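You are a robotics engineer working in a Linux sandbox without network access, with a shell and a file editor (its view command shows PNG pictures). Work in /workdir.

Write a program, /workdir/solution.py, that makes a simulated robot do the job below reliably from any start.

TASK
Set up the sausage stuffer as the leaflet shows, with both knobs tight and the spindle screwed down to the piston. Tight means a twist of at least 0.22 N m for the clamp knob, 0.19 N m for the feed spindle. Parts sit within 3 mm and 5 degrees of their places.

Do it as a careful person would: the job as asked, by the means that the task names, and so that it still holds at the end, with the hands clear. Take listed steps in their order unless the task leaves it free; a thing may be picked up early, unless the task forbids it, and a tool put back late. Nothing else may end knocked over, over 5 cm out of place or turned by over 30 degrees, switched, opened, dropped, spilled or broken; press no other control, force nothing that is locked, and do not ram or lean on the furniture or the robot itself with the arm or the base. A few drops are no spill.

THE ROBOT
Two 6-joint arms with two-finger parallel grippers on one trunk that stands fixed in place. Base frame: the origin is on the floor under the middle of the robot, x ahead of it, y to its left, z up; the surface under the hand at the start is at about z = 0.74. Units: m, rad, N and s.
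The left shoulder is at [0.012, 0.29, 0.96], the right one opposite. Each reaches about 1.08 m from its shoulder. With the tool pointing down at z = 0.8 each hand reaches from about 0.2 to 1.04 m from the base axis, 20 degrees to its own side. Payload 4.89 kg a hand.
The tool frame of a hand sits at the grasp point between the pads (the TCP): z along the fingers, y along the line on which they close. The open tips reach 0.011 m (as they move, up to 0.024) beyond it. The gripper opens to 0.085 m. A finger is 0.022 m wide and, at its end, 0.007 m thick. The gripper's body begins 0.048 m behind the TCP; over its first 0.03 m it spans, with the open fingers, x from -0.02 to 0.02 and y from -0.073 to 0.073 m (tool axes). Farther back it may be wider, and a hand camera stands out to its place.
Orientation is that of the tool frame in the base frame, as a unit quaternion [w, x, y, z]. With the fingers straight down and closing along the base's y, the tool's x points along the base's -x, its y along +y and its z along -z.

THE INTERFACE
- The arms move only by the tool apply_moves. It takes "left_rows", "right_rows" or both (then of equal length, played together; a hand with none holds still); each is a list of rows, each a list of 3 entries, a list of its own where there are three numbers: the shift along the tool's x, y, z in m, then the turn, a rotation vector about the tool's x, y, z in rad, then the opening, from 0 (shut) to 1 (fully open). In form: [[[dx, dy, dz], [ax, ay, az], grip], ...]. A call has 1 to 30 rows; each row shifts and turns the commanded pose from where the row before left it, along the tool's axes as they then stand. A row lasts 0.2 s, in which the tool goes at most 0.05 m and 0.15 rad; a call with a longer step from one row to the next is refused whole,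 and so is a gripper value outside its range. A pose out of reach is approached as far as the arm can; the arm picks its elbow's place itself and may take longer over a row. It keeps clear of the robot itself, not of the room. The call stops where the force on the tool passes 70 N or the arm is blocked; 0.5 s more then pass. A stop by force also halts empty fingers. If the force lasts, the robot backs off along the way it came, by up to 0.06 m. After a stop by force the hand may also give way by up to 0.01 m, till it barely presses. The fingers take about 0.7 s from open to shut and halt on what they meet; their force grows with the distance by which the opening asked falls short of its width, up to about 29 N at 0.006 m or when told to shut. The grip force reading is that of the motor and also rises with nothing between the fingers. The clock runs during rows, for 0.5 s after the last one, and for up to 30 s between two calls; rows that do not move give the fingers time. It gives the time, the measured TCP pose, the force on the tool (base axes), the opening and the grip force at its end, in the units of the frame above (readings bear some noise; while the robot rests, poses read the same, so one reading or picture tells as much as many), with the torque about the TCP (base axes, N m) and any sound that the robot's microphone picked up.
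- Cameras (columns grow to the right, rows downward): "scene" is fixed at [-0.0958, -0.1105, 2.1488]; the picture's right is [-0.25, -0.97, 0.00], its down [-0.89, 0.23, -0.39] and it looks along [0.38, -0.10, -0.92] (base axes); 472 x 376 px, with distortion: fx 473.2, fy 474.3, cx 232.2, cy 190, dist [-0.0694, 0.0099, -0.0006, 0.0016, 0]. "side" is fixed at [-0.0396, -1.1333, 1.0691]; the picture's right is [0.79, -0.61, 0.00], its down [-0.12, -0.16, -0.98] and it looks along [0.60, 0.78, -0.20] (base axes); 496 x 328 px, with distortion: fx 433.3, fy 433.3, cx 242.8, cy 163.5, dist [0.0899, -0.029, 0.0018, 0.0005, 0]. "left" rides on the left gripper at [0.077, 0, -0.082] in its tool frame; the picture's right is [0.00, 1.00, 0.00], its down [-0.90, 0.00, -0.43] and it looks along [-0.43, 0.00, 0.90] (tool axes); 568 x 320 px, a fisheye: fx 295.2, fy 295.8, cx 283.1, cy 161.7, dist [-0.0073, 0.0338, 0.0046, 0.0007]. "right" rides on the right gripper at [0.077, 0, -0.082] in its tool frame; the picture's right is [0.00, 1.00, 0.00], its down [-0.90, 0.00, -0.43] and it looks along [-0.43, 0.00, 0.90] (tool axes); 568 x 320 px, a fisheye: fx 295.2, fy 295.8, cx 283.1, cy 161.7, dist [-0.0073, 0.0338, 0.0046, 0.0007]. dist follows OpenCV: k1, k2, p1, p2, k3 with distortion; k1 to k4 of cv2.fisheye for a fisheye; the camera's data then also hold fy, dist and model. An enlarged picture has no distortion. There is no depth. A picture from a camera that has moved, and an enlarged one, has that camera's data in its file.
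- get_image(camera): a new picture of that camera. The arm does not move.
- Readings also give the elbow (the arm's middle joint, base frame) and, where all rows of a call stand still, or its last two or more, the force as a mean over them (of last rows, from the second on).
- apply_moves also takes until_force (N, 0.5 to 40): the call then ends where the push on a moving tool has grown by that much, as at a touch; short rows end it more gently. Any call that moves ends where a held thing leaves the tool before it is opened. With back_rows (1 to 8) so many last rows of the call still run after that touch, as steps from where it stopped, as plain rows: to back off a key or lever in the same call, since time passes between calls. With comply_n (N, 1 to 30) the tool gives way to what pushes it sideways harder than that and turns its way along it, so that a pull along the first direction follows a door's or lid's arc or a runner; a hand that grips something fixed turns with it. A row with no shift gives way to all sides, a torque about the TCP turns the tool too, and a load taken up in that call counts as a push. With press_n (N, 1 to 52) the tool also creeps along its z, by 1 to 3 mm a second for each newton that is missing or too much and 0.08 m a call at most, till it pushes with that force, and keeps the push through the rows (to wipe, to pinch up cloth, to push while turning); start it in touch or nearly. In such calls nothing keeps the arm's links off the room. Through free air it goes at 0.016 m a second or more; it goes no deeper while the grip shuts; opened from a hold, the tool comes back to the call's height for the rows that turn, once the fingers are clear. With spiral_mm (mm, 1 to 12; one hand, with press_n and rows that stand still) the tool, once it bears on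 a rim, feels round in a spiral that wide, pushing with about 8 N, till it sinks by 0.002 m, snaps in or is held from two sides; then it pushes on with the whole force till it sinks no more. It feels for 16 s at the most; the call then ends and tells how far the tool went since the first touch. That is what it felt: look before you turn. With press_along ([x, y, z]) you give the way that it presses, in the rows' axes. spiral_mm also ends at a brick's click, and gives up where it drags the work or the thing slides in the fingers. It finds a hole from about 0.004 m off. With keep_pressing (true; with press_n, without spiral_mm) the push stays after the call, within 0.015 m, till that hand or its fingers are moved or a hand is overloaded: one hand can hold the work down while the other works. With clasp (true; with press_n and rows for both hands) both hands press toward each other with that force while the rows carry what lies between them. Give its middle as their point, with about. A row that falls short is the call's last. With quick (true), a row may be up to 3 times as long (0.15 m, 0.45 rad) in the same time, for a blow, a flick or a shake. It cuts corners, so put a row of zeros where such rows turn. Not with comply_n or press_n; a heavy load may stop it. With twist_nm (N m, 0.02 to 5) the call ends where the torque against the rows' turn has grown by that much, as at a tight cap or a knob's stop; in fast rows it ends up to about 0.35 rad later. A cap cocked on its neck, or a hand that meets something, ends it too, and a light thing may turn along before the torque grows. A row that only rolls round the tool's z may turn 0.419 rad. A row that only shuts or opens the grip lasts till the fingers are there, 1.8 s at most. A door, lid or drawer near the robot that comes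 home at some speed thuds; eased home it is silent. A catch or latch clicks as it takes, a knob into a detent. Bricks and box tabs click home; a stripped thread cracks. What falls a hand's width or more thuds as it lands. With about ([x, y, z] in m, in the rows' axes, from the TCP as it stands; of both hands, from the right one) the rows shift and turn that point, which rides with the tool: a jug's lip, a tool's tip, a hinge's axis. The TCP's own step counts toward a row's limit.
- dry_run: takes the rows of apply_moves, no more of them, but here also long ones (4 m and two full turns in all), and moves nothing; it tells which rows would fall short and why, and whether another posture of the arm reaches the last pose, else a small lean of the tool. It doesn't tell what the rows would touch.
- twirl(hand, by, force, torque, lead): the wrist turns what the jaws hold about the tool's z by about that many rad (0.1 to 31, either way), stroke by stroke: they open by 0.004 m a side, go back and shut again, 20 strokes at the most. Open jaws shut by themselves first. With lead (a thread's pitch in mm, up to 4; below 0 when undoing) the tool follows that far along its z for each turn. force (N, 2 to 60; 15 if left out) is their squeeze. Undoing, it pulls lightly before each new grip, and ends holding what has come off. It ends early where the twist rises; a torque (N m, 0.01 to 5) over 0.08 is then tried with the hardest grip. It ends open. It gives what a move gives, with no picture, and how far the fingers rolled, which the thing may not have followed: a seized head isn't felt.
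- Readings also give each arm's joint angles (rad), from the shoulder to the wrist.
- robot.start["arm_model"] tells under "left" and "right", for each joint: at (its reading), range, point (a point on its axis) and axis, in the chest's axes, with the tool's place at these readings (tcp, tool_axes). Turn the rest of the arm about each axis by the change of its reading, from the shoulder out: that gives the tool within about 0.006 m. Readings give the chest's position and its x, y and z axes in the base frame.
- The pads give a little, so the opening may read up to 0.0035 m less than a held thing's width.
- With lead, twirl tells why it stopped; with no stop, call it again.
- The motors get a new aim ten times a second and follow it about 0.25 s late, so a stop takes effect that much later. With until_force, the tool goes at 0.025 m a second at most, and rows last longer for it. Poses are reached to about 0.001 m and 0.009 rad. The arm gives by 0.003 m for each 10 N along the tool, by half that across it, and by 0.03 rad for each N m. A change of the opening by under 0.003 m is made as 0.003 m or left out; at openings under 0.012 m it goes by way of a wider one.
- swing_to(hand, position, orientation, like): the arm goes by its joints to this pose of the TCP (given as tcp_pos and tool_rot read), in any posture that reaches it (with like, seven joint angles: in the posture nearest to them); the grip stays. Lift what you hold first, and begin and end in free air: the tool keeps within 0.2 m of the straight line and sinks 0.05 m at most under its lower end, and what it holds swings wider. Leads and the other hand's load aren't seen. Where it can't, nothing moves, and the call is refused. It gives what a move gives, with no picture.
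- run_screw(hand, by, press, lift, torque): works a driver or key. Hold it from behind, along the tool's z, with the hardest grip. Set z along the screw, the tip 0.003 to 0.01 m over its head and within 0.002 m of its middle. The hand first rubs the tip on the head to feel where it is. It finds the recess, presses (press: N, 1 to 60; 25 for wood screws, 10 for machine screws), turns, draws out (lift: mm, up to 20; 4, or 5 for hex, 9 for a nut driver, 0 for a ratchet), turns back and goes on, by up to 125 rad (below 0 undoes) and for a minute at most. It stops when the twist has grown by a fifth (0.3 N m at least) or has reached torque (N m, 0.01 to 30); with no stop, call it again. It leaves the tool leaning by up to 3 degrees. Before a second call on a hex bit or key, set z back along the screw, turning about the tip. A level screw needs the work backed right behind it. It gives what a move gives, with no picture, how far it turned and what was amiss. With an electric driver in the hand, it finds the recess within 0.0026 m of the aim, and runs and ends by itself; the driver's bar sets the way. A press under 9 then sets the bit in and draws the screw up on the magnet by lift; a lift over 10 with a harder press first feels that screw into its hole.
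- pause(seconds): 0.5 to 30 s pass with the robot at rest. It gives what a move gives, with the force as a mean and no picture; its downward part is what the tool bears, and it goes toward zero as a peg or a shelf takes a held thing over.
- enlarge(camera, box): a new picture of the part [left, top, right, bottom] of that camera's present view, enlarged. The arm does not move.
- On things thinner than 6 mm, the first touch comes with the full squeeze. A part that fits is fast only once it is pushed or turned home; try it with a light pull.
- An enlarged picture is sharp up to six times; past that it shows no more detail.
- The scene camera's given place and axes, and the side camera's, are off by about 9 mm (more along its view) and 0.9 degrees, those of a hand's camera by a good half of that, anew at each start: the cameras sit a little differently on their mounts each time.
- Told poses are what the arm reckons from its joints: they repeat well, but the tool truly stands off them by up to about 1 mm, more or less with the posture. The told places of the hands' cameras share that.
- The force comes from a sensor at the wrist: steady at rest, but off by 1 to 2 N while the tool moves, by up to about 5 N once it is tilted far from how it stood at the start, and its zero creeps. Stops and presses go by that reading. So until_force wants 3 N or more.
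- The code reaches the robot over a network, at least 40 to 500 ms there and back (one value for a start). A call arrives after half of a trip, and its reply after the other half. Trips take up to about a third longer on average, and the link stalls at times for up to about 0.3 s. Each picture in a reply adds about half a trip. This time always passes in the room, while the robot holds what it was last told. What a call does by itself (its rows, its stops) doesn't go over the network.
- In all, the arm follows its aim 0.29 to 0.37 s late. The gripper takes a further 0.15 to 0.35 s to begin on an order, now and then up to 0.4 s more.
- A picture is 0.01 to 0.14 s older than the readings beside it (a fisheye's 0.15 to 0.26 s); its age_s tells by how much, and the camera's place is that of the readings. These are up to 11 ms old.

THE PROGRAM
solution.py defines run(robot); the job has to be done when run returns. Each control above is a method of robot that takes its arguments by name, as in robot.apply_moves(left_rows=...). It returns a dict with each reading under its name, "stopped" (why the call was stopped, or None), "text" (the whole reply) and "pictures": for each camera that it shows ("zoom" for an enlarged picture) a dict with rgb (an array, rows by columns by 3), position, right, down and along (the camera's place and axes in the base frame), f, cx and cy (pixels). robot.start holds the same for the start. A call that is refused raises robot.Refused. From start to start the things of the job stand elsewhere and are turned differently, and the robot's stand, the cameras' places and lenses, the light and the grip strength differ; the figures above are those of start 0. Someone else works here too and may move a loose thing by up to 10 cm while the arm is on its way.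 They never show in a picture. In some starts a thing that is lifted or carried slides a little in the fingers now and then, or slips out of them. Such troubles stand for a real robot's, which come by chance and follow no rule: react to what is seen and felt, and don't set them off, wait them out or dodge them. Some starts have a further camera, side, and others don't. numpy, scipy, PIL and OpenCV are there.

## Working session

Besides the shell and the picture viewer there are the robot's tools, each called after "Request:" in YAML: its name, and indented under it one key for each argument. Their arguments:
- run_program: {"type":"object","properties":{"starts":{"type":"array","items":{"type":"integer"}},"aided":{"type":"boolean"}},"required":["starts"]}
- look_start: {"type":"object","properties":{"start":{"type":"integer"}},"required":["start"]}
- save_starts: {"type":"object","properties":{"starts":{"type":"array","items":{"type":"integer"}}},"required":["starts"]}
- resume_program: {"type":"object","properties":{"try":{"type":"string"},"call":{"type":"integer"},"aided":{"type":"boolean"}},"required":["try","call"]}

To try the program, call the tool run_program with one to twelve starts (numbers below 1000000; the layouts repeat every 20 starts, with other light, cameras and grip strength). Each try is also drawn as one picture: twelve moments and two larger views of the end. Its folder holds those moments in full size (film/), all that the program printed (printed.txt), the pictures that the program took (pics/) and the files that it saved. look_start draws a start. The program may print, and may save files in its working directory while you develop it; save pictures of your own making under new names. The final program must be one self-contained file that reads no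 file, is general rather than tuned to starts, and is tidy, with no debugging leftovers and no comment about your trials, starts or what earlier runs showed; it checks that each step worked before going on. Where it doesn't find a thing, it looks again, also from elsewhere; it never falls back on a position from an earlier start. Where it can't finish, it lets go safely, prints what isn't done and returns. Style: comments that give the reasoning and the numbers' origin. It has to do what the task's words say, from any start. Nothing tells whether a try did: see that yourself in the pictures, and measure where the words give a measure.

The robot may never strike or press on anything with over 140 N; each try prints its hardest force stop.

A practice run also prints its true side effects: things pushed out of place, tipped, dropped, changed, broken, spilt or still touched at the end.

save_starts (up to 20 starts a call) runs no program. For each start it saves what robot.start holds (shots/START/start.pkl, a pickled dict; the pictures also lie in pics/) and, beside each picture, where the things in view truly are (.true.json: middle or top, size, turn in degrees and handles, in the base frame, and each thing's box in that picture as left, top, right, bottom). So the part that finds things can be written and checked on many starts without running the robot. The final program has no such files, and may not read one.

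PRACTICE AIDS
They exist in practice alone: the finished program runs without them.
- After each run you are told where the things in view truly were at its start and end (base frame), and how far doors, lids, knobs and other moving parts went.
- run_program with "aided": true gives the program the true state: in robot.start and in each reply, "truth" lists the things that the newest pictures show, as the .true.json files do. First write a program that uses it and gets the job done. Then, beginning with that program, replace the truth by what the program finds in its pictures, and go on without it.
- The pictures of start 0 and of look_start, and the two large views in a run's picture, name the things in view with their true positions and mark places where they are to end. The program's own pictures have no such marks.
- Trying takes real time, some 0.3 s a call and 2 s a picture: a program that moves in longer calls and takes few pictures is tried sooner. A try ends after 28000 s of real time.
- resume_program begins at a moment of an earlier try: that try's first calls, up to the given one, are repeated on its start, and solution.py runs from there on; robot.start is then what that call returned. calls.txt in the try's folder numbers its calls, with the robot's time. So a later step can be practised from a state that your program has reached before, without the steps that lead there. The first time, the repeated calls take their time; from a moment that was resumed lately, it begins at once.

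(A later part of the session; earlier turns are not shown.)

View /tmp/m0.png

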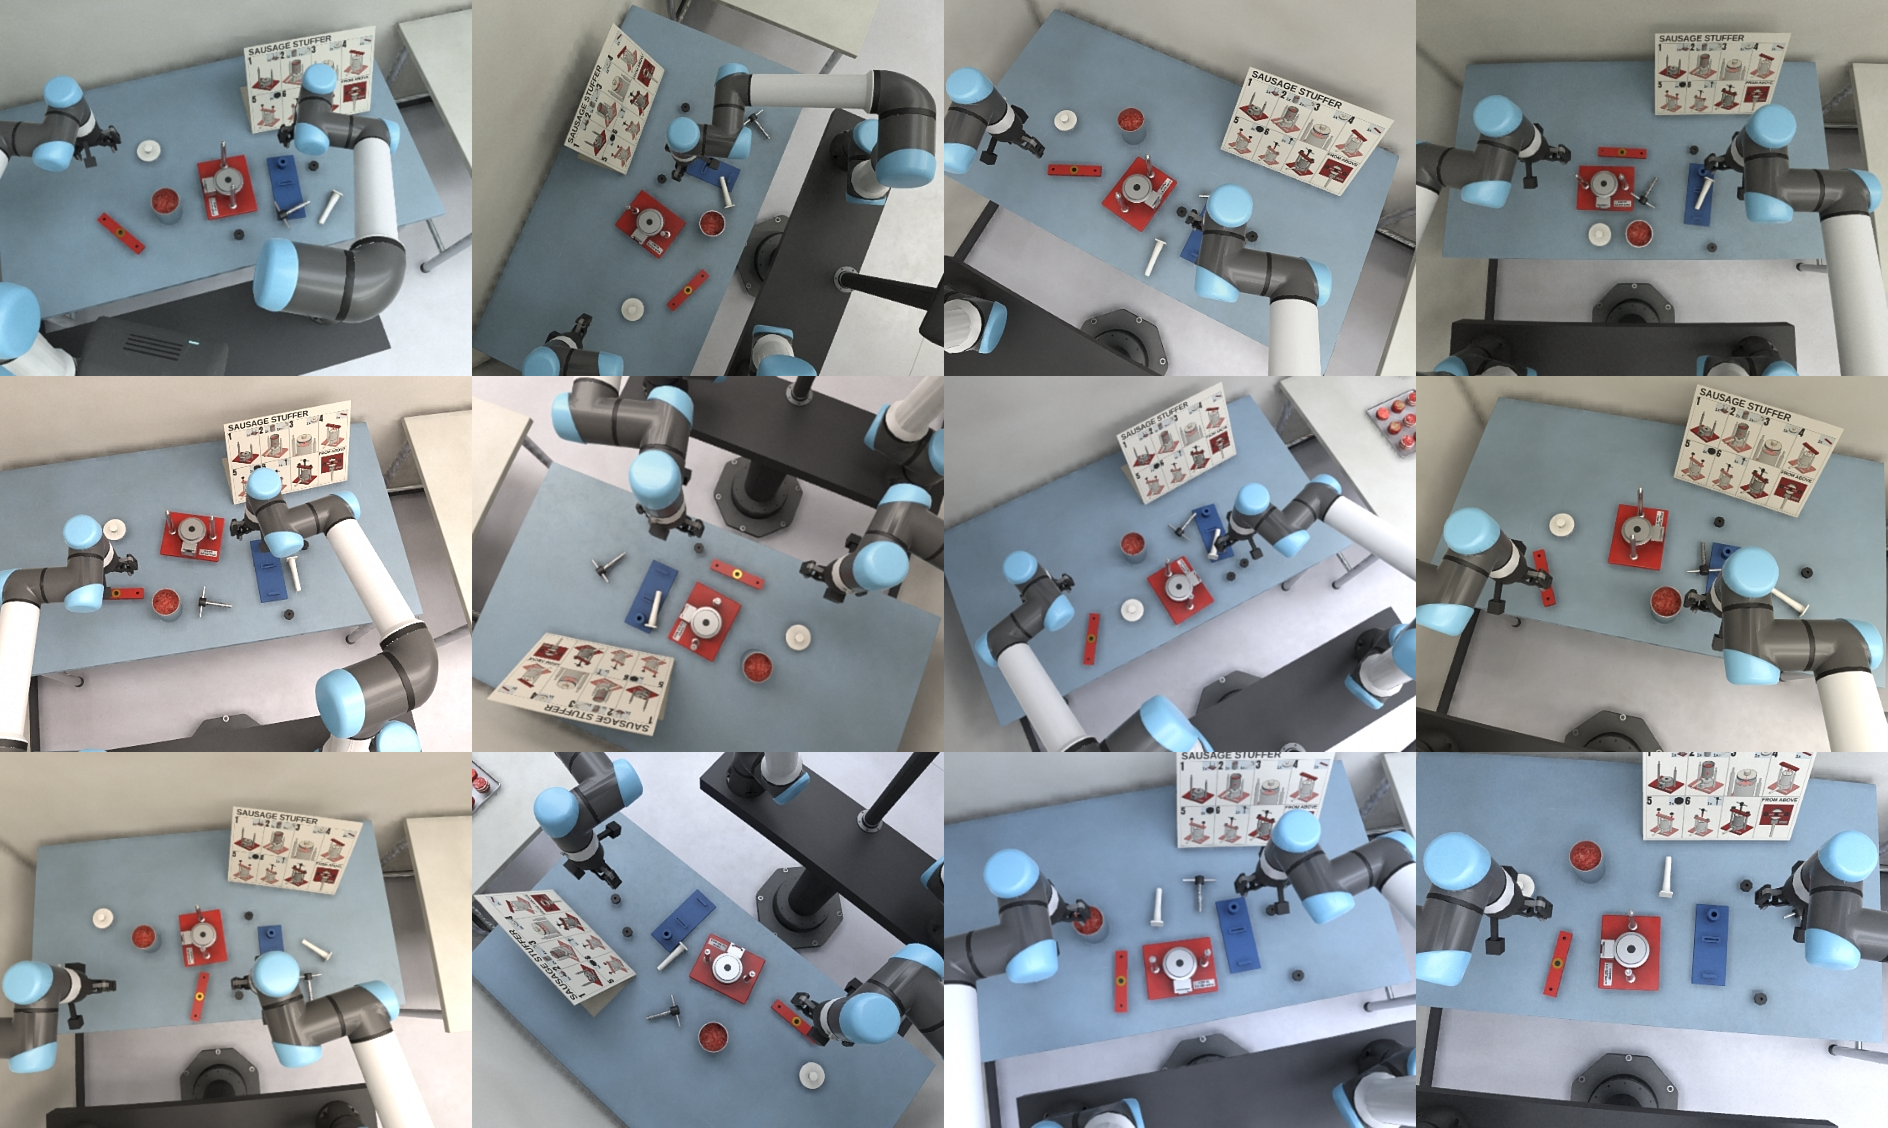

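View /tmp/m1.png

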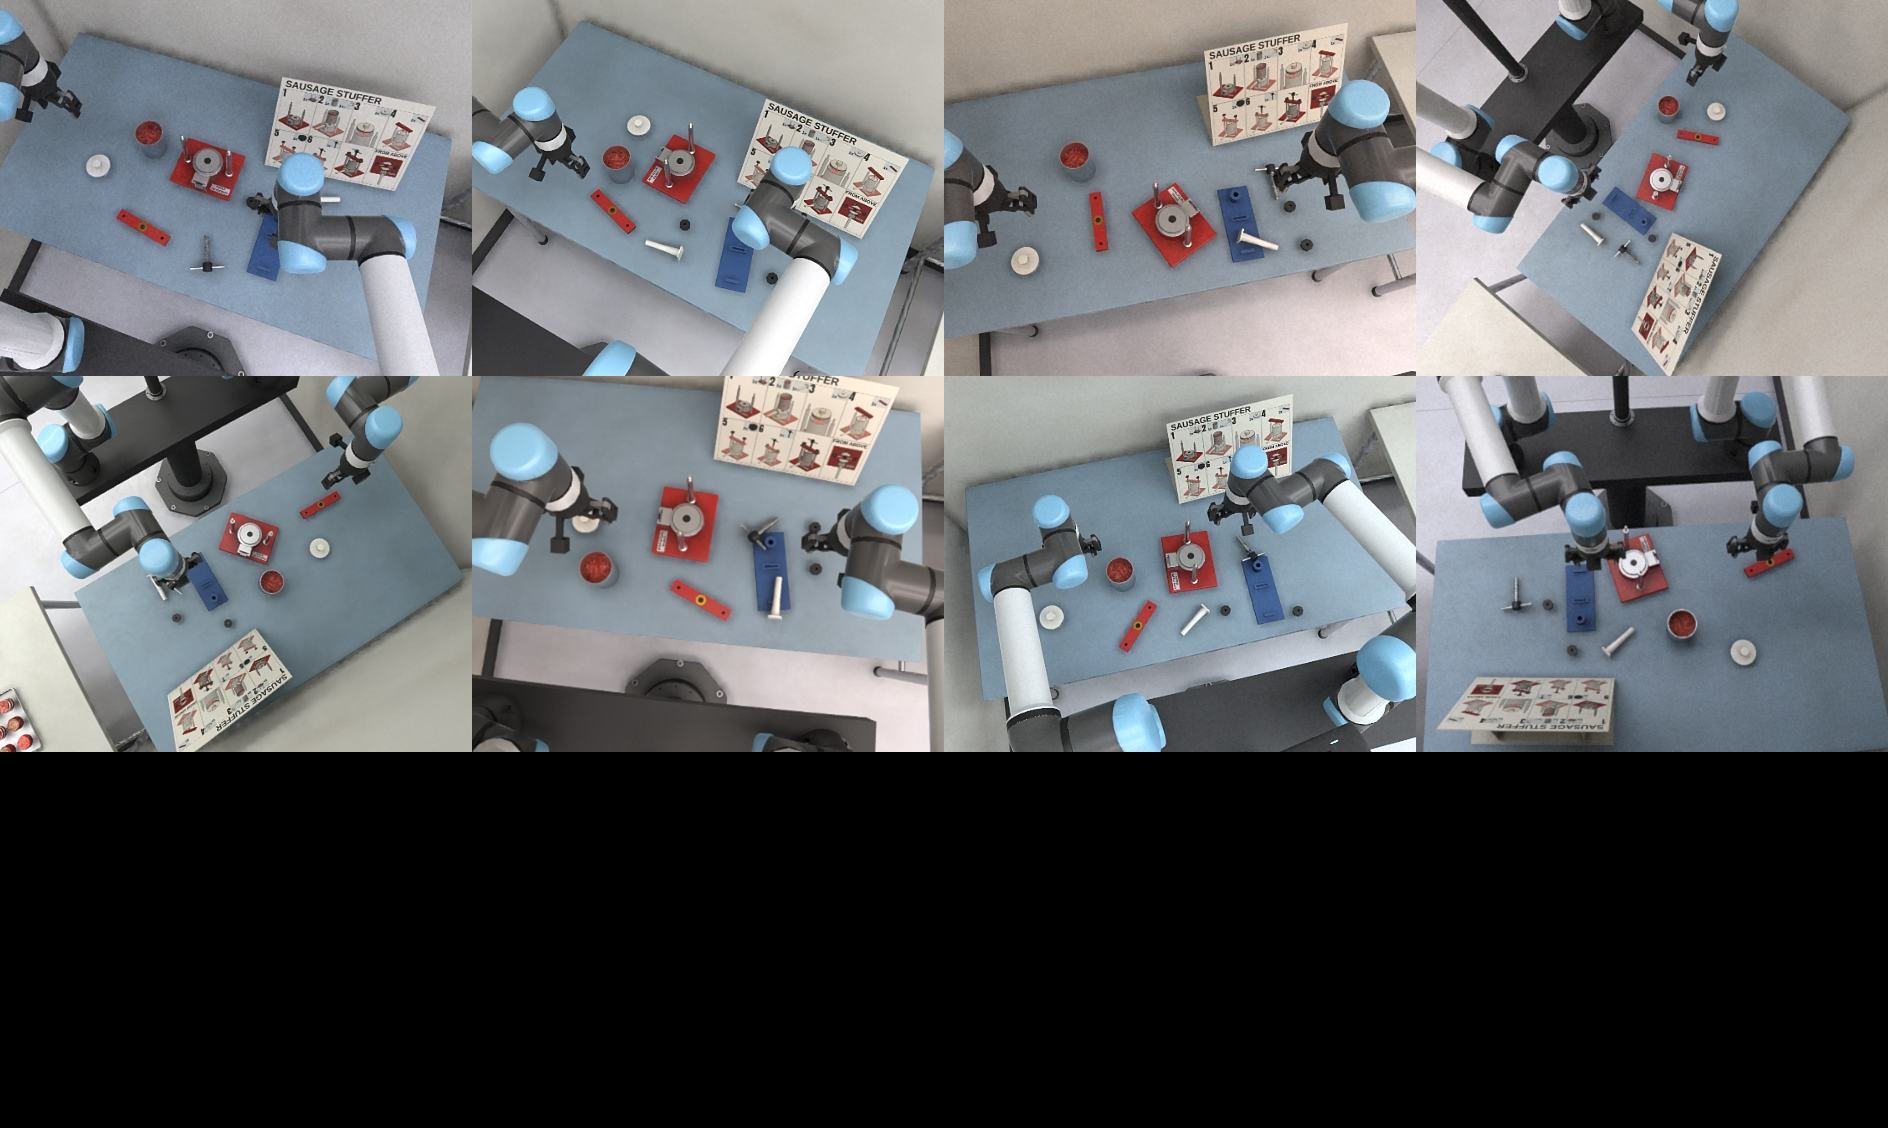

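```bash
cd /workdir; python3 -c "
import json,glob,pickle,collections
T=collections.defaultdict(list)
for s in range(20):
    seen={}
    for f in glob.glob(f'shots/{s}/pics/*.true.json'):
        for t in json.load(open(f))['things']:
            seen[(t['name'],tuple(t['centre']))]=t
    for k,t in seen.items(): T[t['name']].append((s,t))
for n,l in T.items():
    print(n, set(tuple(t['size']) for s,t in l))
    for s,t in l: print('  ',s,t['centre'],t['yaw'],t['tilt'],t['foot_top_z'],{k:v for k,v in t.items() if k not in('name','centre','size','yaw','tilt','foot_top_z','box')} or '')
for s in range(20):
    d=pickle.load(open(f'shots/{s}/start.pkl','rb'))
    print(s,d['left_tcp_pos'],d['right_tcp_pos'],d['left_tool_rot'],d['chest position'],list(d['pictures']),d['pictures']['scene']['position'],d['pictures']['scene']['f'],d['pictures']['right']['f'],d['pictures']['right']['rgb'].shape, d['pictures']['right']['model'])
"
```

```text
stuffer frame {(0.2, 0.16, 0.188)}
   0 [0.484, -0.242, 0.834] 177.0 0 [0.74, 0.928] 
   1 [0.608, 0.093, 0.834] 167.0 0 [0.74, 0.928] 
   2 [0.611, 0.13, 0.834] -8.0 0 [0.74, 0.928] 
   3 [0.619, 0.064, 0.834] -91.0 0 [0.74, 0.928] 
   4 [0.806, 0.016, 0.834] -107.0 0 [0.74, 0.928] 
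   5 [0.72, -0.008, 0.834] -6.0 0 [0.74, 0.928] 
   6 [0.561, 0.054, 0.834] 5.0 0 [0.74, 0.928] 
   7 [0.782, 0.029, 0.834] 3.0 0 [0.74, 0.928] 
   8 [0.734, -0.016, 0.834] -176.0 0 [0.74, 0.928] 
   9 [0.611, -0.055, 0.834] -76.0 0 [0.74, 0.928] 
   10 [0.432, 0.066, 0.834] -93.0 0 [0.74, 0.928] 
   11 [0.56, -0.004, 0.834] -177.0 0 [0.74, 0.928] 
   12 [0.708, 0.141, 0.834] -91.0 0 [0.74, 0.928] 
   13 [0.783, -0.002, 0.834] 178.0 0 [0.74, 0.928] 
   14 [0.67, -0.022, 0.834] 26.0 0 [0.74, 0.928] 
   15 [0.684, 0.009, 0.834] 106.0 0 [0.74, 0.928] 
   16 [0.641, 0.017, 0.834] 41.0 0 [0.74, 0.928] 
   17 [0.644, -0.012, 0.834] 176.0 0 [0.74, 0.928] 
   18 [0.574, 0.022, 0.834] 176.0 0 [0.74, 0.928] 
   19 [0.462, 0.011, 0.834] -165.0 0 [0.74, 0.928] 
stuffing horn {(0.036, 0.112, 0.036)}
   0 [0.328, -0.534, 0.753] -136.0 5 [0.73, 0.776] 
   1 [0.409, -0.116, 0.757] 38.0 1 [0.738, 0.776] 
   2 [0.448, -0.008, 0.753] -86.0 5 [0.73, 0.776] 
   3 [0.595, -0.278, 0.762] -115.0 4 [0.74, 0.784] 
   4 [0.617, -0.302, 0.753] -88.0 5 [0.73, 0.776] 
   5 [0.742, -0.166, 0.763] -79.0 3 [0.743, 0.784] 
   6 [0.652, -0.138, 0.761] 50.0 5 [0.738, 0.784] 
   7 [0.669, -0.443, 0.753] 153.0 5 [0.73, 0.776] 
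   8 [0.655, -0.432, 0.753] 141.0 5 [0.73, 0.776] 
   9 [0.701, -0.216, 0.755] 85.0 17 [0.726, 0.784] 
   10 [0.624, 0.096, 0.753] 77.0 5 [0.73, 0.776] 
   11 [0.78, -0.089, 0.753] 89.0 5 [0.73, 0.776] 
   12 [0.724, -0.228, 0.753] 21.0 5 [0.73, 0.776] 
   13 [0.525, -0.09, 0.753] -173.0 5 [0.73, 0.776] 
   14 [0.571, -0.243, 0.758] -27.0 9 [0.732, 0.784] 
   15 [0.585, -0.336, 0.753] -92.0 5 [0.73, 0.776] 
   16 [0.626, -0.386, 0.753] 89.0 5 [0.73, 0.776] 
   17 [0.458, -0.282, 0.766] 88.0 15 [0.74, 0.791] 
   18 [0.373, 0.052, 0.753] -146.0 5 [0.73, 0.776] 
   19 [0.699, -0.052, 0.753] -141.0 5 [0.73, 0.776] 
filled barrel {(0.086, 0.086, 0.1)}
   0 [0.449, -0.044, 0.79] -145.0 0 [0.74, 0.84] 
   1 [0.407, 0.009, 0.79] -92.0 0 [0.74, 0.84] 
   2 [0.791, 0.251, 0.79] -71.0 0 [0.74, 0.84] 
   3 [0.454, -0.06, 0.79] 44.0 0 [0.74, 0.84] 
   4 [0.565, 0.124, 0.79] -165.0 0 [0.74, 0.84] 
   5 [0.779, 0.181, 0.79] -91.0 0 [0.74, 0.84] 
   6 [0.759, 0.135, 0.79] 73.0 0 [0.74, 0.84] 
   7 [0.574, -0.09, 0.79] 65.0 0 [0.74, 0.84] 
   8 [0.735, 0.183, 0.79] -23.0 0 [0.74, 0.84] 
   9 [0.803, 0.044, 0.79] -43.0 0 [0.74, 0.84] 
   10 [0.591, 0.292, 0.79] -107.0 0 [0.74, 0.84] 
   11 [0.787, 0.127, 0.79] 25.0 0 [0.74, 0.84] 
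   12 [0.727, 0.334, 0.79] 153.0 0 [0.74, 0.84] 
   13 [0.686, 0.16, 0.79] 10.0 0 [0.74, 0.84] 
   14 [0.894, 0.223, 0.79] -152.0 0 [0.74, 0.84] 
   15 [0.524, 0.253, 0.79] -105.0 0 [0.74, 0.84] 
   16 [0.835, -0.008, 0.79] 100.0 0 [0.74, 0.84] 
   17 [0.479, 0.199, 0.79] -96.0 0 [0.74, 0.84] 
   18 [0.562, 0.249, 0.79] 96.0 0 [0.74, 0.84] 
   19 [0.675, 0.137, 0.79] 89.0 0 [0.74, 0.84] 
piston {(0.079, 0.079, 0.032)}
   0 [0.674, -0.023, 0.756] 47.0 0 [0.74, 0.772] 
   1 [0.543, 0.388, 0.756] -89.0 0 [0.74, 0.772] 
   2 [0.724, 0.482, 0.756] 35.0 0 [0.74, 0.772] 
   3 [0.456, 0.079, 0.756] 144.0 0 [0.74, 0.772] 
   4 [0.87, 0.279, 0.756] 159.0 0 [0.74, 0.772] 
   5 [0.655, 0.28, 0.756] 55.0 0 [0.74, 0.772] 
   6 [0.571, 0.237, 0.756] 106.0 0 [0.74, 0.772] 
   7 [0.771, 0.273, 0.756] -74.0 0 [0.74, 0.772] 
   8 [0.84, 0.362, 0.756] 66.0 0 [0.74, 0.772] 
   9 [0.7, 0.354, 0.756] 118.0 0 [0.74, 0.772] 
   10 [0.506, 0.487, 0.756] 174.0 0 [0.74, 0.772] 
   11 [0.714, 0.314, 0.756] 107.0 0 [0.74, 0.772] 
   12 [0.602, 0.478, 0.756] -145.0 0 [0.74, 0.772] 
   13 [0.859, 0.195, 0.756] -109.0 0 [0.74, 0.772] 
   14 [0.639, 0.408, 0.756] 130.0 0 [0.74, 0.772] 
   15 [0.685, 0.389, 0.756] -68.0 0 [0.74, 0.772] 
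   16 [0.819, 0.237, 0.756] 5.0 0 [0.74, 0.772] 
   17 [0.626, 0.273, 0.756] -76.0 0 [0.74, 0.772] 
   18 [0.483, 0.498, 0.756] -87.0 0 [0.74, 0.772] 
   19 [0.761, 0.326, 0.756] -90.0 0 [0.74, 0.772] 
bridge {(0.176, 0.034, 0.014)}
   0 [0.417, 0.116, 0.747] 37.0 0 [0.74, 0.754] 
   1 [0.393, 0.251, 0.747] -112.0 0 [0.74, 0.754] 
   2 [0.583, 0.359, 0.747] 115.0 0 [0.74, 0.754] 
   3 [0.75, 0.007, 0.747] -93.0 0 [0.74, 0.754] 
   4 [0.642, 0.29, 0.747] -97.0 0 [0.74, 0.754] 
   5 [0.543, 0.031, 0.747] -91.0 0 [0.74, 0.754] 
   6 [0.546, 0.405, 0.747] -32.0 0 [0.74, 0.754] 
   7 [0.596, 0.282, 0.747] 28.0 0 [0.74, 0.754] 
   8 [0.518, 0.01, 0.747] -16.0 0 [0.74, 0.754] 
   9 [0.601, 0.217, 0.747] 89.0 0 [0.74, 0.754] 
   10 [0.425, 0.237, 0.747] -9.0 0 [0.74, 0.754] 
   11 [0.514, 0.185, 0.747] 172.0 0 [0.74, 0.754] 
   12 [0.464, 0.262, 0.747] 80.0 0 [0.74, 0.754] 
   13 [0.556, 0.109, 0.747] 73.0 0 [0.74, 0.754] 
   14 [0.719, 0.191, 0.747] 0.0 0 [0.74, 0.754] 
   15 [0.689, 0.251, 0.747] 27.0 0 [0.74, 0.754] 
   16 [0.67, 0.339, 0.747] 90.0 0 [0.74, 0.754] 
   17 [0.432, -0.078, 0.747] 66.0 0 [0.74, 0.754] 
   18 [0.397, 0.23, 0.747] -44.0 0 [0.74, 0.754] 
   19 [0.475, 0.454, 0.747] 111.0 0 [0.74, 0.754] 
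clamp knob {(0.034, 0.034, 0.02)}
   0 [0.48, -0.534, 0.75] 2.0 0 [0.74, 0.76] 
   0 [0.318, -0.238, 0.75] -114.0 0 [0.74, 0.76] 
   1 [0.666, -0.345, 0.75] 65.0 0 [0.74, 0.76] 
   1 [0.636, -0.069, 0.75] 67.0 0 [0.74, 0.76] 
   2 [0.615, -0.02, 0.75] 70.0 0 [0.74, 0.76] 
   2 [0.643, -0.249, 0.75] -114.0 0 [0.74, 0.76] 
   3 [0.412, -0.305, 0.75] 9.0 0 [0.74, 0.76] 
   3 [0.757, -0.252, 0.75] 68.0 0 [0.74, 0.76] 
   4 [0.714, -0.353, 0.75] -68.0 0 [0.74, 0.76] 
   4 [0.486, -0.256, 0.75] -177.0 0 [0.74, 0.76] 
   5 [0.487, -0.285, 0.75] -62.0 0 [0.74, 0.76] 
   5 [0.512, -0.114, 0.75] 40.0 0 [0.74, 0.76] 
   6 [0.541, -0.196, 0.75] -106.0 0 [0.74, 0.76] 
   6 [0.519, -0.128, 0.75] -16.0 0 [0.74, 0.76] 
   7 [0.765, -0.493, 0.75] -38.0 0 [0.74, 0.76] 
   7 [0.878, -0.208, 0.75] -162.0 0 [0.74, 0.76] 
   8 [0.51, -0.132, 0.75] 3.0 0 [0.74, 0.76] 
   8 [0.803, -0.196, 0.75] 129.0 0 [0.74, 0.76] 
   9 [0.731, -0.383, 0.75] -40.0 0 [0.74, 0.76] 
   9 [0.673, -0.491, 0.75] 92.0 0 [0.74, 0.76] 
   10 [0.553, -0.233, 0.75] -122.0 0 [0.74, 0.76] 
   10 [0.348, -0.263, 0.75] 52.0 0 [0.74, 0.76] 
   11 [0.463, -0.359, 0.75] 177.0 0 [0.74, 0.76] 
   11 [0.77, -0.309, 0.75] -110.0 0 [0.74, 0.76] 
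   12 [0.502, -0.226, 0.75] 38.0 0 [0.74, 0.76] 
   12 [0.644, -0.025, 0.75] 3.0 0 [0.74, 0.76] 
   13 [0.618, -0.112, 0.75] 47.0 0 [0.74, 0.76] 
   13 [0.589, -0.415, 0.75] 150.0 0 [0.74, 0.76] 
   14 [0.537, -0.376, 0.75] -101.0 0 [0.74, 0.76] 
   14 [0.656, -0.362, 0.75] -93.0 0 [0.74, 0.76] 
   15 [0.793, -0.201, 0.75] -94.0 0 [0.74, 0.76] 
   15 [0.555, -0.272, 0.75] -14.0 0 [0.74, 0.76] 
   16 [0.886, -0.222, 0.75] 79.0 0 [0.74, 0.76] 
   16 [0.767, -0.384, 0.75] -116.0 0 [0.74, 0.76] 
   17 [0.549, -0.387, 0.75] 21.0 0 [0.74, 0.76] 
   17 [0.667, -0.379, 0.75] 114.0 0 [0.74, 0.76] 
   18 [0.33, -0.283, 0.75] -9.0 0 [0.74, 0.76] 
   18 [0.384, -0.055, 0.75] 134.0 0 [0.74, 0.76] 
   19 [0.57, -0.272, 0.75] 6.0 0 [0.74, 0.76] 
   19 [0.718, -0.199, 0.75] 12.0 0 [0.74, 0.76] 
feed spindle {(0.1, 0.03, 0.108)}
   0 [0.35, -0.424, 0.766] -168.0 94 [0.747, 0.784] 
   1 [0.388, -0.388, 0.752] 63.0 84 [0.724, 0.779] 
   2 [0.71, -0.095, 0.755] 24.0 90 [0.732, 0.778] 
   3 [0.61, -0.09, 0.752] -121.0 84 [0.724, 0.779] 
   4 [0.558, -0.026, 0.752] 163.0 84 [0.724, 0.779] 
   5 [0.663, -0.356, 0.752] 62.0 84 [0.72, 0.784] 
   6 [0.771, -0.081, 0.755] -156.0 90 [0.74, 0.77] 
   7 [0.752, -0.178, 0.752] -78.0 84 [0.724, 0.779] 
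   8 [0.515, -0.392, 0.752] 93.0 84 [0.732, 0.772] 
   9 [0.855, -0.118, 0.752] -124.0 84 [0.732, 0.772] 
   10 [0.641, -0.033, 0.752] 80.0 84 [0.732, 0.772] 
   11 [0.668, -0.473, 0.752] 116.0 84 [0.724, 0.779] 
   12 [0.453, 0.051, 0.752] -68.0 84 [0.732, 0.772] 
   13 [0.753, -0.269, 0.752] -2.0 84 [0.72, 0.783] 
   14 [0.74, -0.336, 0.752] 88.0 84 [0.724, 0.779] 
   15 [0.766, -0.312, 0.752] -96.0 84 [0.72, 0.783] 
   16 [0.634, -0.301, 0.755] 23.0 90 [0.74, 0.77] 
   17 [0.649, -0.236, 0.756] -134.0 79 [0.724, 0.789] 
   18 [0.579, -0.176, 0.755] -76.0 80 [0.713, 0.797] 
   19 [0.526, -0.373, 0.752] 94.0 84 [0.724, 0.779] 
drying board {(0.09, 0.22, 0.038)}
   0 [0.436, -0.427, 0.759] -97.0 0 [0.74, 0.778] 
   1 [0.5, -0.17, 0.759] -90.0 0 [0.74, 0.778] 
   2 [0.6, -0.12, 0.759] -90.0 0 [0.74, 0.778] 
   3 [0.598, -0.269, 0.759] -97.0 0 [0.74, 0.778] 
   4 [0.65, -0.22, 0.759] -90.0 0 [0.74, 0.778] 
   5 [0.712, -0.196, 0.759] -92.0 0 [0.74, 0.778] 
   6 [0.699, -0.154, 0.759] -99.0 0 [0.74, 0.778] 
   7 [0.7, -0.245, 0.759] -90.0 0 [0.74, 0.778] 
   8 [0.65, -0.27, 0.759] -90.0 0 [0.74, 0.778] 
   9 [0.58, -0.268, 0.759] -94.0 0 [0.74, 0.778] 
   10 [0.5, -0.12, 0.759] -90.0 0 [0.74, 0.778] 
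   11 [0.6, -0.22, 0.759] -90.0 0 [0.74, 0.778] 
   12 [0.55, -0.12, 0.759] -90.0 0 [0.74, 0.778] 
   13 [0.613, -0.292, 0.759] -75.0 0 [0.74, 0.778] 
   14 [0.638, -0.21, 0.759] -91.0 0 [0.74, 0.778] 
   15 [0.65, -0.17, 0.759] -90.0 0 [0.74, 0.778] 
   16 [0.7, -0.22, 0.759] -90.0 0 [0.74, 0.778] 
   17 [0.533, -0.265, 0.759] -81.0 0 [0.74, 0.778] 
   18 [0.427, -0.193, 0.759] -91.0 0 [0.74, 0.778] 
   19 [0.55, -0.17, 0.759] -90.0 0 [0.74, 0.778] 
leaflet {(0.42, 0.193, 0.265)}
   0 [0.74, -0.588, 0.873] -92.0 0 [0.74, 1.005] 
   1 [0.877, -0.233, 0.873] -85.0 0 [0.74, 1.005] 
   4 [1.018, -0.345, 0.873] -85.0 0 [0.74, 1.005] 
   9 [0.897, -0.483, 0.873] -93.0 0 [0.74, 1.005] 
   10 [0.867, -0.219, 0.873] -99.0 0 [0.74, 1.005] 
   11 [0.997, -0.214, 0.873] -85.0 0 [0.74, 1.005] 
   12 [0.9, -0.224, 0.873] -83.0 0 [0.74, 1.005] 
   13 [0.924, -0.397, 0.873] -90.0 0 [0.74, 1.005] 
   17 [0.926, -0.291, 0.873] -95.0 0 [0.74, 1.005] 
   18 [0.9, -0.198, 0.873] -86.0 0 [0.74, 1.005] 
0 [0.5521, 0.096, 1.0321] [0.4608, -0.455, 1.0012] [0.001, 0.0, 1.0, -0.001] [-0.0001, 0.0001, 0.9601] ['scene', 'right', 'left', 'side'] [-0.0958 -0.1105  2.1488] 473.2 295.2 (320, 568, 3) fisheye
1 [0.6066, 0.4429, 1.1029] [0.5477, -0.1206, 1.0463] [0.0, 0.0, 1.0, 0.0] [-0.0001, 0.0, 0.9599] ['scene', 'right', 'left', 'side'] [0.403  0.0815 2.237 ] 421.8 295.2 (320, 568, 3) fisheye
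2 [0.5267, 0.3978, 1.0139] [0.543, -0.1382, 0.999] [0.0, 0.0, 1.0, 0.0] [0.0, -0.0001, 0.9599] ['scene', 'right', 'left', 'side'] [ 0.3555 -0.1317  1.8775] 368.0 295.2 (320, 568, 3) fisheye
3 [0.6291, 0.1753, 1.0621] [0.6006, -0.2981, 1.0801] [0.0, 0.0, 1.0, 0.0] [0.0, 0.0001, 0.9601] ['scene', 'right', 'left', 'side'] [ 0.393  -0.0969  1.8521] 319.7 295.2 (320, 568, 3) fisheye
4 [0.5977, 0.2344, 1.0632] [0.6623, -0.1639, 1.0392] [0.001, -0.001, 1.0, 0.0] [-0.0, 0.0, 0.96] ['scene', 'right', 'left', 'side'] [ 0.178  -0.0048  2.2374] 473.2 295.2 (320, 568, 3) fisheye
5 [0.5153, 0.221, 1.0344] [0.5382, -0.1572, 1.0944] [0.0, 0.0, 1.0, 0.0] [-0.0001, -0.0001, 0.9601] ['scene', 'right', 'left', 'side'] [ 0.6942 -0.0117  1.8746] 353.2 295.2 (320, 568, 3) fisheye
6 [0.6527, 0.4232, 1.0139] [0.5468, -0.123, 1.0383] [-0.001, 0.0, 1.0, 0.0] [0.0002, 0.0001, 0.9601] ['scene', 'right', 'left', 'side'] [0.2294 0.2317 2.1994] 422.7 295.2 (320, 568, 3) fisheye
7 [0.5101, 0.2322, 1.0226] [0.5248, -0.196, 1.038] [0.0, 0.0, 1.0, 0.0] [-0.0002, -0.0001, 0.96] ['scene', 'right', 'left', 'side'] [ 0.3322 -0.0709  1.8312] 380.8 295.2 (320, 568, 3) fisheye
8 [0.5518, 0.2559, 1.0746] [0.5314, -0.1792, 1.0958] [0.001, -0.001, 1.0, 0.0] [-0.0001, -0.0, 0.9601] ['scene', 'right', 'left', 'side'] [ 0.4874 -0.104   1.8958] 309.7 295.2 (320, 568, 3) fisheye
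9 [0.6209, 0.1817, 1.0941] [0.6776, -0.426, 1.0839] [0.0, 0.0, 1.0, 0.0] [-0.0, -0.0001, 0.96] ['scene', 'right', 'left', 'side'] [ 0.7779 -0.0051  1.912 ] 365.0 295.2 (320, 568, 3) fisheye
10 [0.5211, 0.3144, 1.0689] [0.5402, -0.15, 1.0069] [0.0, 0.0, 1.0, 0.0] [-0.0, -0.0, 0.9599] ['scene', 'right', 'left', 'side'] [0.2412 0.1095 1.9024] 412.0 295.2 (320, 568, 3) fisheye
11 [0.5699, 0.2021, 1.0747] [0.6423, -0.33, 1.023] [0.001, 0.0, 1.0, 0.0] [0.0, 0.0, 0.9601] ['scene', 'right', 'left', 'side'] [ 0.4048 -0.054   1.8526] 417.1 295.2 (320, 568, 3) fisheye
12 [0.6218, 0.4831, 1.0648] [0.5482, -0.1167, 1.0073] [0.0, 0.0, 1.0, 0.0] [0.0, -0.0, 0.96] ['scene', 'right', 'left', 'side'] [ 0.2752 -0.0899  1.8941] 385.6 295.2 (320, 568, 3) fisheye
13 [0.5316, 0.1775, 1.0201] [0.6303, -0.3518, 1.0477] [0.001, 0.0, 1.0, 0.002] [-0.0002, 0.0001, 0.96] ['scene', 'right', 'left', 'side'] [ 0.1832 -0.3913  2.097 ] 473.2 295.2 (320, 568, 3) fisheye
14 [0.6452, 0.3237, 1.0893] [0.5945, -0.2847, 1.1018] [0.0, 0.0, 1.0, 0.0] [0.0001, 0.0001, 0.9602] ['scene', 'right', 'left', 'side'] [0.3192 0.0279 1.8783] 405.5 295.2 (320, 568, 3) fisheye
15 [0.5873, 0.3187, 1.0779] [0.5261, -0.1914, 1.0552] [0.0, 0.0, 1.0, 0.0] [0.0, -0.0, 0.96] ['scene', 'right', 'left', 'side'] [ 0.7475 -0.1508  1.9335] 289.0 295.2 (320, 568, 3) fisheye
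16 [0.6736, 0.3019, 1.0579] [0.669, -0.2528, 1.0263] [0.0, 0.0, 1.0, -0.001] [0.0002, 0.0001, 0.96] ['scene', 'right', 'left', 'side'] [ 0.8239 -0.1661  1.9237] 300.4 295.2 (320, 568, 3) fisheye
17 [0.537, 0.1609, 1.0968] [0.5396, -0.349, 1.0144] [0.0, -0.001, 1.0, 0.0] [-0.0001, 0.0001, 0.9599] ['scene', 'right', 'left', 'side'] [ 0.3211 -0.0966  1.8531] 400.6 295.2 (320, 568, 3) fisheye
18 [0.5523, 0.3459, 1.0474] [0.5531, -0.0888, 1.0893] [0.0, 0.0, 1.0, 0.0] [-0.0, 0.0001, 0.9598] ['scene', 'right', 'left', 'side'] [0.0721 0.1763 2.2363] 473.2 295.2 (320, 568, 3) fisheye
19 [0.5486, 0.3111, 1.0683] [0.5537, -0.0893, 1.0868] [0.0, 0.0, 1.0, 0.0] [0.0001, 0.0001, 0.96] ['scene', 'right', 'left', 'side'] [ 0.9577 -0.0123  2.2195] 473.2 295.2 (320, 568, 3) fisheye
```

```bash
cd /workdir; cat > solution.py <<'E'
import numpy as np
from PIL import Image
def run(robot):
    def z(cam, box, name):
        r = robot.enlarge(camera=cam, box=box)
        p = r['pictures']['zoom']
        print(name, {k:(v if k!='rgb' else v.shape) for k,v in p.items()})
        print(r['text'])
        Image.fromarray(p['rgb']).save(name+'.png')
    z('side',[280,90,496,270],'leaf')
    z('side',[295,110,375,175],'l1')
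    z('side',[345,110,425,180],'l2')
    z('side',[390,110,470,185],'l3')
    z('side',[420,110,496,185],'l4')
    z('side',[280,160,360,230],'l5')
    z('side',[330,165,410,240],'l6')
    z('side',[370,175,470,255],'l7')
    z('side',[80,120,290,280],'parts')
    z('side',[140,130,240,225],'frame')
    z('side',[140,200,280,280],'sp')
    z('scene',[190,135,270,225],'frame_top')
    z('scene',[260,150,350,235],'board_top')
    z('scene',[90,135,190,260],'rest_top')
E
```

```text
(no output)
```

Request:
run_program:
  starts: [0]
  aided: true

```text
start 0: the program ran to its end; ended at 6 s after 14 calls; force stops 0; side effects: none; picture: runs/002_start0/film.png
truly, at the start (base frame, m): stuffer frame middle [0.484, -0.242, 0.834], turned 177.0 degrees; stuffing horn middle [0.328, -0.534, 0.753], turned -136.0 degrees; filled barrel middle [0.449, -0.044, 0.79], turned -145.0 degrees; piston middle [0.674, -0.023, 0.756], turned 47.0 degrees; bridge middle [0.417, 0.116, 0.747], turned 37.0 degrees; clamp knob middle [0.48, -0.534, 0.75], turned 2.0 degrees; clamp knob middle [0.318, -0.238, 0.75], turned -114.0 degrees; feed spindle middle [0.35, -0.424, 0.766], turned -168.0 degrees; drying board middle [0.436, -0.427, 0.759], turned -97.0 degrees; leaflet middle [0.74, -0.588, 0.873], turned -92.0 degrees
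truly, at the end (base frame, m): stuffer frame middle [0.484, -0.242, 0.834], turned 177.0 degrees; stuffing horn middle [0.328, -0.534, 0.753], turned -136.0 degrees; filled barrel middle [0.449, -0.044, 0.79], turned -145.0 degrees; piston middle [0.674, -0.023, 0.756], turned 47.0 degrees; bridge middle [0.417, 0.116, 0.747], turned 37.0 degrees; clamp knob middle [0.48, -0.534, 0.75], turned 2.0 degrees; clamp knob middle [0.318, -0.238, 0.75], turned -114.0 degrees; feed spindle middle [0.35, -0.424, 0.766], turned -168.0 degrees; drying board middle [0.436, -0.427, 0.759], turned -97.0 degrees; leaflet middle [0.74, -0.588, 0.873], turned -92.0 degrees
n
l6 {'position': array([-0.0396, -1.1333,  1.0691]), 'right': array([ 0.7909, -0.6119,  0.    ]), 'down': array([-0.12  , -0.1552, -0.9806]), 'along': array([ 0.6   ,  0.7756, -0.1962]), 'f': 1885.4, 'cx': -299.6, 'cy': -6.1, 'age_s': 0.045, 'rgb': (324, 496, 3)}
4.35 times; it has an f, cx and cy of its own
l7 {'position': array([-0.0396, -1.1333,  1.0691]), 'right': array([ 0.7909, -0.6119,  0.    ]), 'down': array([-0.12  , -0.1552, -0.9806]), 'along': array([ 0.6   ,  0.7756, -0.1962]), 'f': 1772.6, 'cx': -463.5, 'cy': -45.2, 'age_s': 0.033, 'rgb': (324, 496, 3)}
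4.09 times; it has an f, cx and cy of its own
parts {'position': array([-0.0396, -1.1333,  1.0691]), 'right': array([ 0.7909, -0.6119,  0.    ]), 'down': array([-0.12  , -0.1552, -0.9806]), 'along': array([ 0.6   ,  0.7756, -0.1962]), 'f': 884.5, 'cx': 364.0, 'cy': 88.5, 'age_s': 0.041, 'rgb': (324, 496, 3)}
2.04 times; it has an f, cx and cy of its own
frame {'position': array([-0.0396, -1.1333,  1.0691]), 'right': array([ 0.7909, -0.6119,  0.    ]), 'down': array([-0.12  , -0.1552, -0.9806]), 'along': array([ 0.6   ,  0.7756, -0.1962]), 'f': 1481.2, 'cx': 427.5, 'cy': 114.5, 'age_s': 0.035, 'rgb': (324, 496, 3)}
3.42 times; it has an f, cx and cy of its own
sp {'position': array([-0.0396, -1.1333,  1.0691]), 'right': array([ 0.7909, -0.6119,  0.    ]), 'down': array([-0.12  , -0.1552, -0.9806]), 'along': array([ 0.6   ,  0.7756, -0.1962]), 'f': 1541.6, 'cx': 363.7, 'cy': -108.0, 'age_s': 0.053, 'rgb': (324, 496, 3)}
3.56 times; it has an f, cx and cy of its own
frame_top {'position': array([-0.0958, -0.1105,  2.1488]), 'right': array([-0.2481, -0.9687,  0.    ]), 'down': array([-0.8926,  0.2286, -0.3887]), 'along': array([ 0.3765, -0.0964, -0.9214]), 'f': 1979.3, 'cx': 245.2, 'cy': 229.8, 'age_s': 0.053, 'rgb': (376, 472, 3)}
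4.18 times; it has an f, cx and cy of its own
board_top {'position': array([-0.0958, -0.1105,  2.1488]), 'right': array([-0.2481, -0.9687,  0.    ]), 'down': array([-0.8926,  0.2286, -0.3887]), 'along': array([ 0.3765, -0.0964, -0.9214]), 'f': 2092.5, 'cx': -87.0, 'cy': 176.9, 'age_s': 0.048, 'rgb': (376, 472, 3)}
4.42 times; it has an f, cx and cy of its own
rest_top {'position': array([-0.0958, -0.1105,  2.1488]), 'right': array([-0.2481, -0.9687,  0.    ]), 'down': array([-0.8926,  0.2286, -0.3887]), 'along': array([ 0.3765, -0.0964, -0.9214]), 'f': 1415.5, 'cx': 513.8, 'cy': 165.3, 'age_s': 0.032, 'rgb': (376, 472, 3)}
2.99 times; it has an f, cx and cy of its own
```

```bash
cd /workdir; ls runs/002_start0 runs/002_start0/*/; cat > mont.py <<'E'
import sys
from PIL import Image
def mont(files,out,cols=3,scale=1.0):
    ims=[Image.open(f).convert('RGB') for f in files]
    if scale!=1: ims=[i.resize((int(i.width*scale),int(i.height*scale)),Image.LANCZOS) for i in ims]
    w=max(i.width for i in ims);h=max(i.height for i in ims)
    rows=(len(ims)+cols-1)//cols
    W=Image.new('RGB',(w*cols,h*rows))
    for k,i in enumerate(ims): W.paste(i,((k%cols)*w,(k//cols)*h))
    W.save(out)
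if __name__=='__main__':
    mont(sys.argv[4:],sys.argv[1],int(sys.argv[2]),float(sys.argv[3]))
E
cd runs/002_start0; python3 ../../mont.py /tmp/a.png 3 1.3 leaf.png l1.png l2.png l3.png l4.png l5.png l6.png l7.png;  python3 ../../mont.py /tmp/b.png 3 1.3 parts.png frame.png sp.png frame_top.png board_top.png rest_top.png
```

```text
runs/002_start0:
board_top.png
calls.txt
film
film.png
frame.png
frame_top.png
l1.png
l2.png
l3.png
l4.png
l5.png
l6.png
l7.png
leaf.png
parts.png
pics
printed.txt
rest_top.png
solution.py
sp.png

runs/002_start0/film/:
00_0s.png
01_0s.png
02_0s.png
03_5s.png
04_5s.png
05_5s.png
06_5s.png
07_5s.png
08_5s.png
09_6s.png
10_6s.png
11_6s.png

runs/002_start0/pics/:
000_left.json
000_left.png
000_right.json
000_right.png
000_scene.json
000_scene.png
000_side.json
000_side.png
001_zoom.json
001_zoom.png
002_zoom.json
002_zoom.png
003_zoom.json
003_zoom.png
004_zoom.json
004_zoom.png
005_zoom.json
005_zoom.png
006_zoom.json
006_zoom.png
007_zoom.json
007_zoom.png
008_zoom.json
008_zoom.png
009_zoom.json
009_zoom.png
010_zoom.json
010_zoom.png
011_zoom.json
011_zoom.png
012_zoom.json
012_zoom.png
013_zoom.json
013_zoom.png
015_zoom.json
015_zoom.png
```

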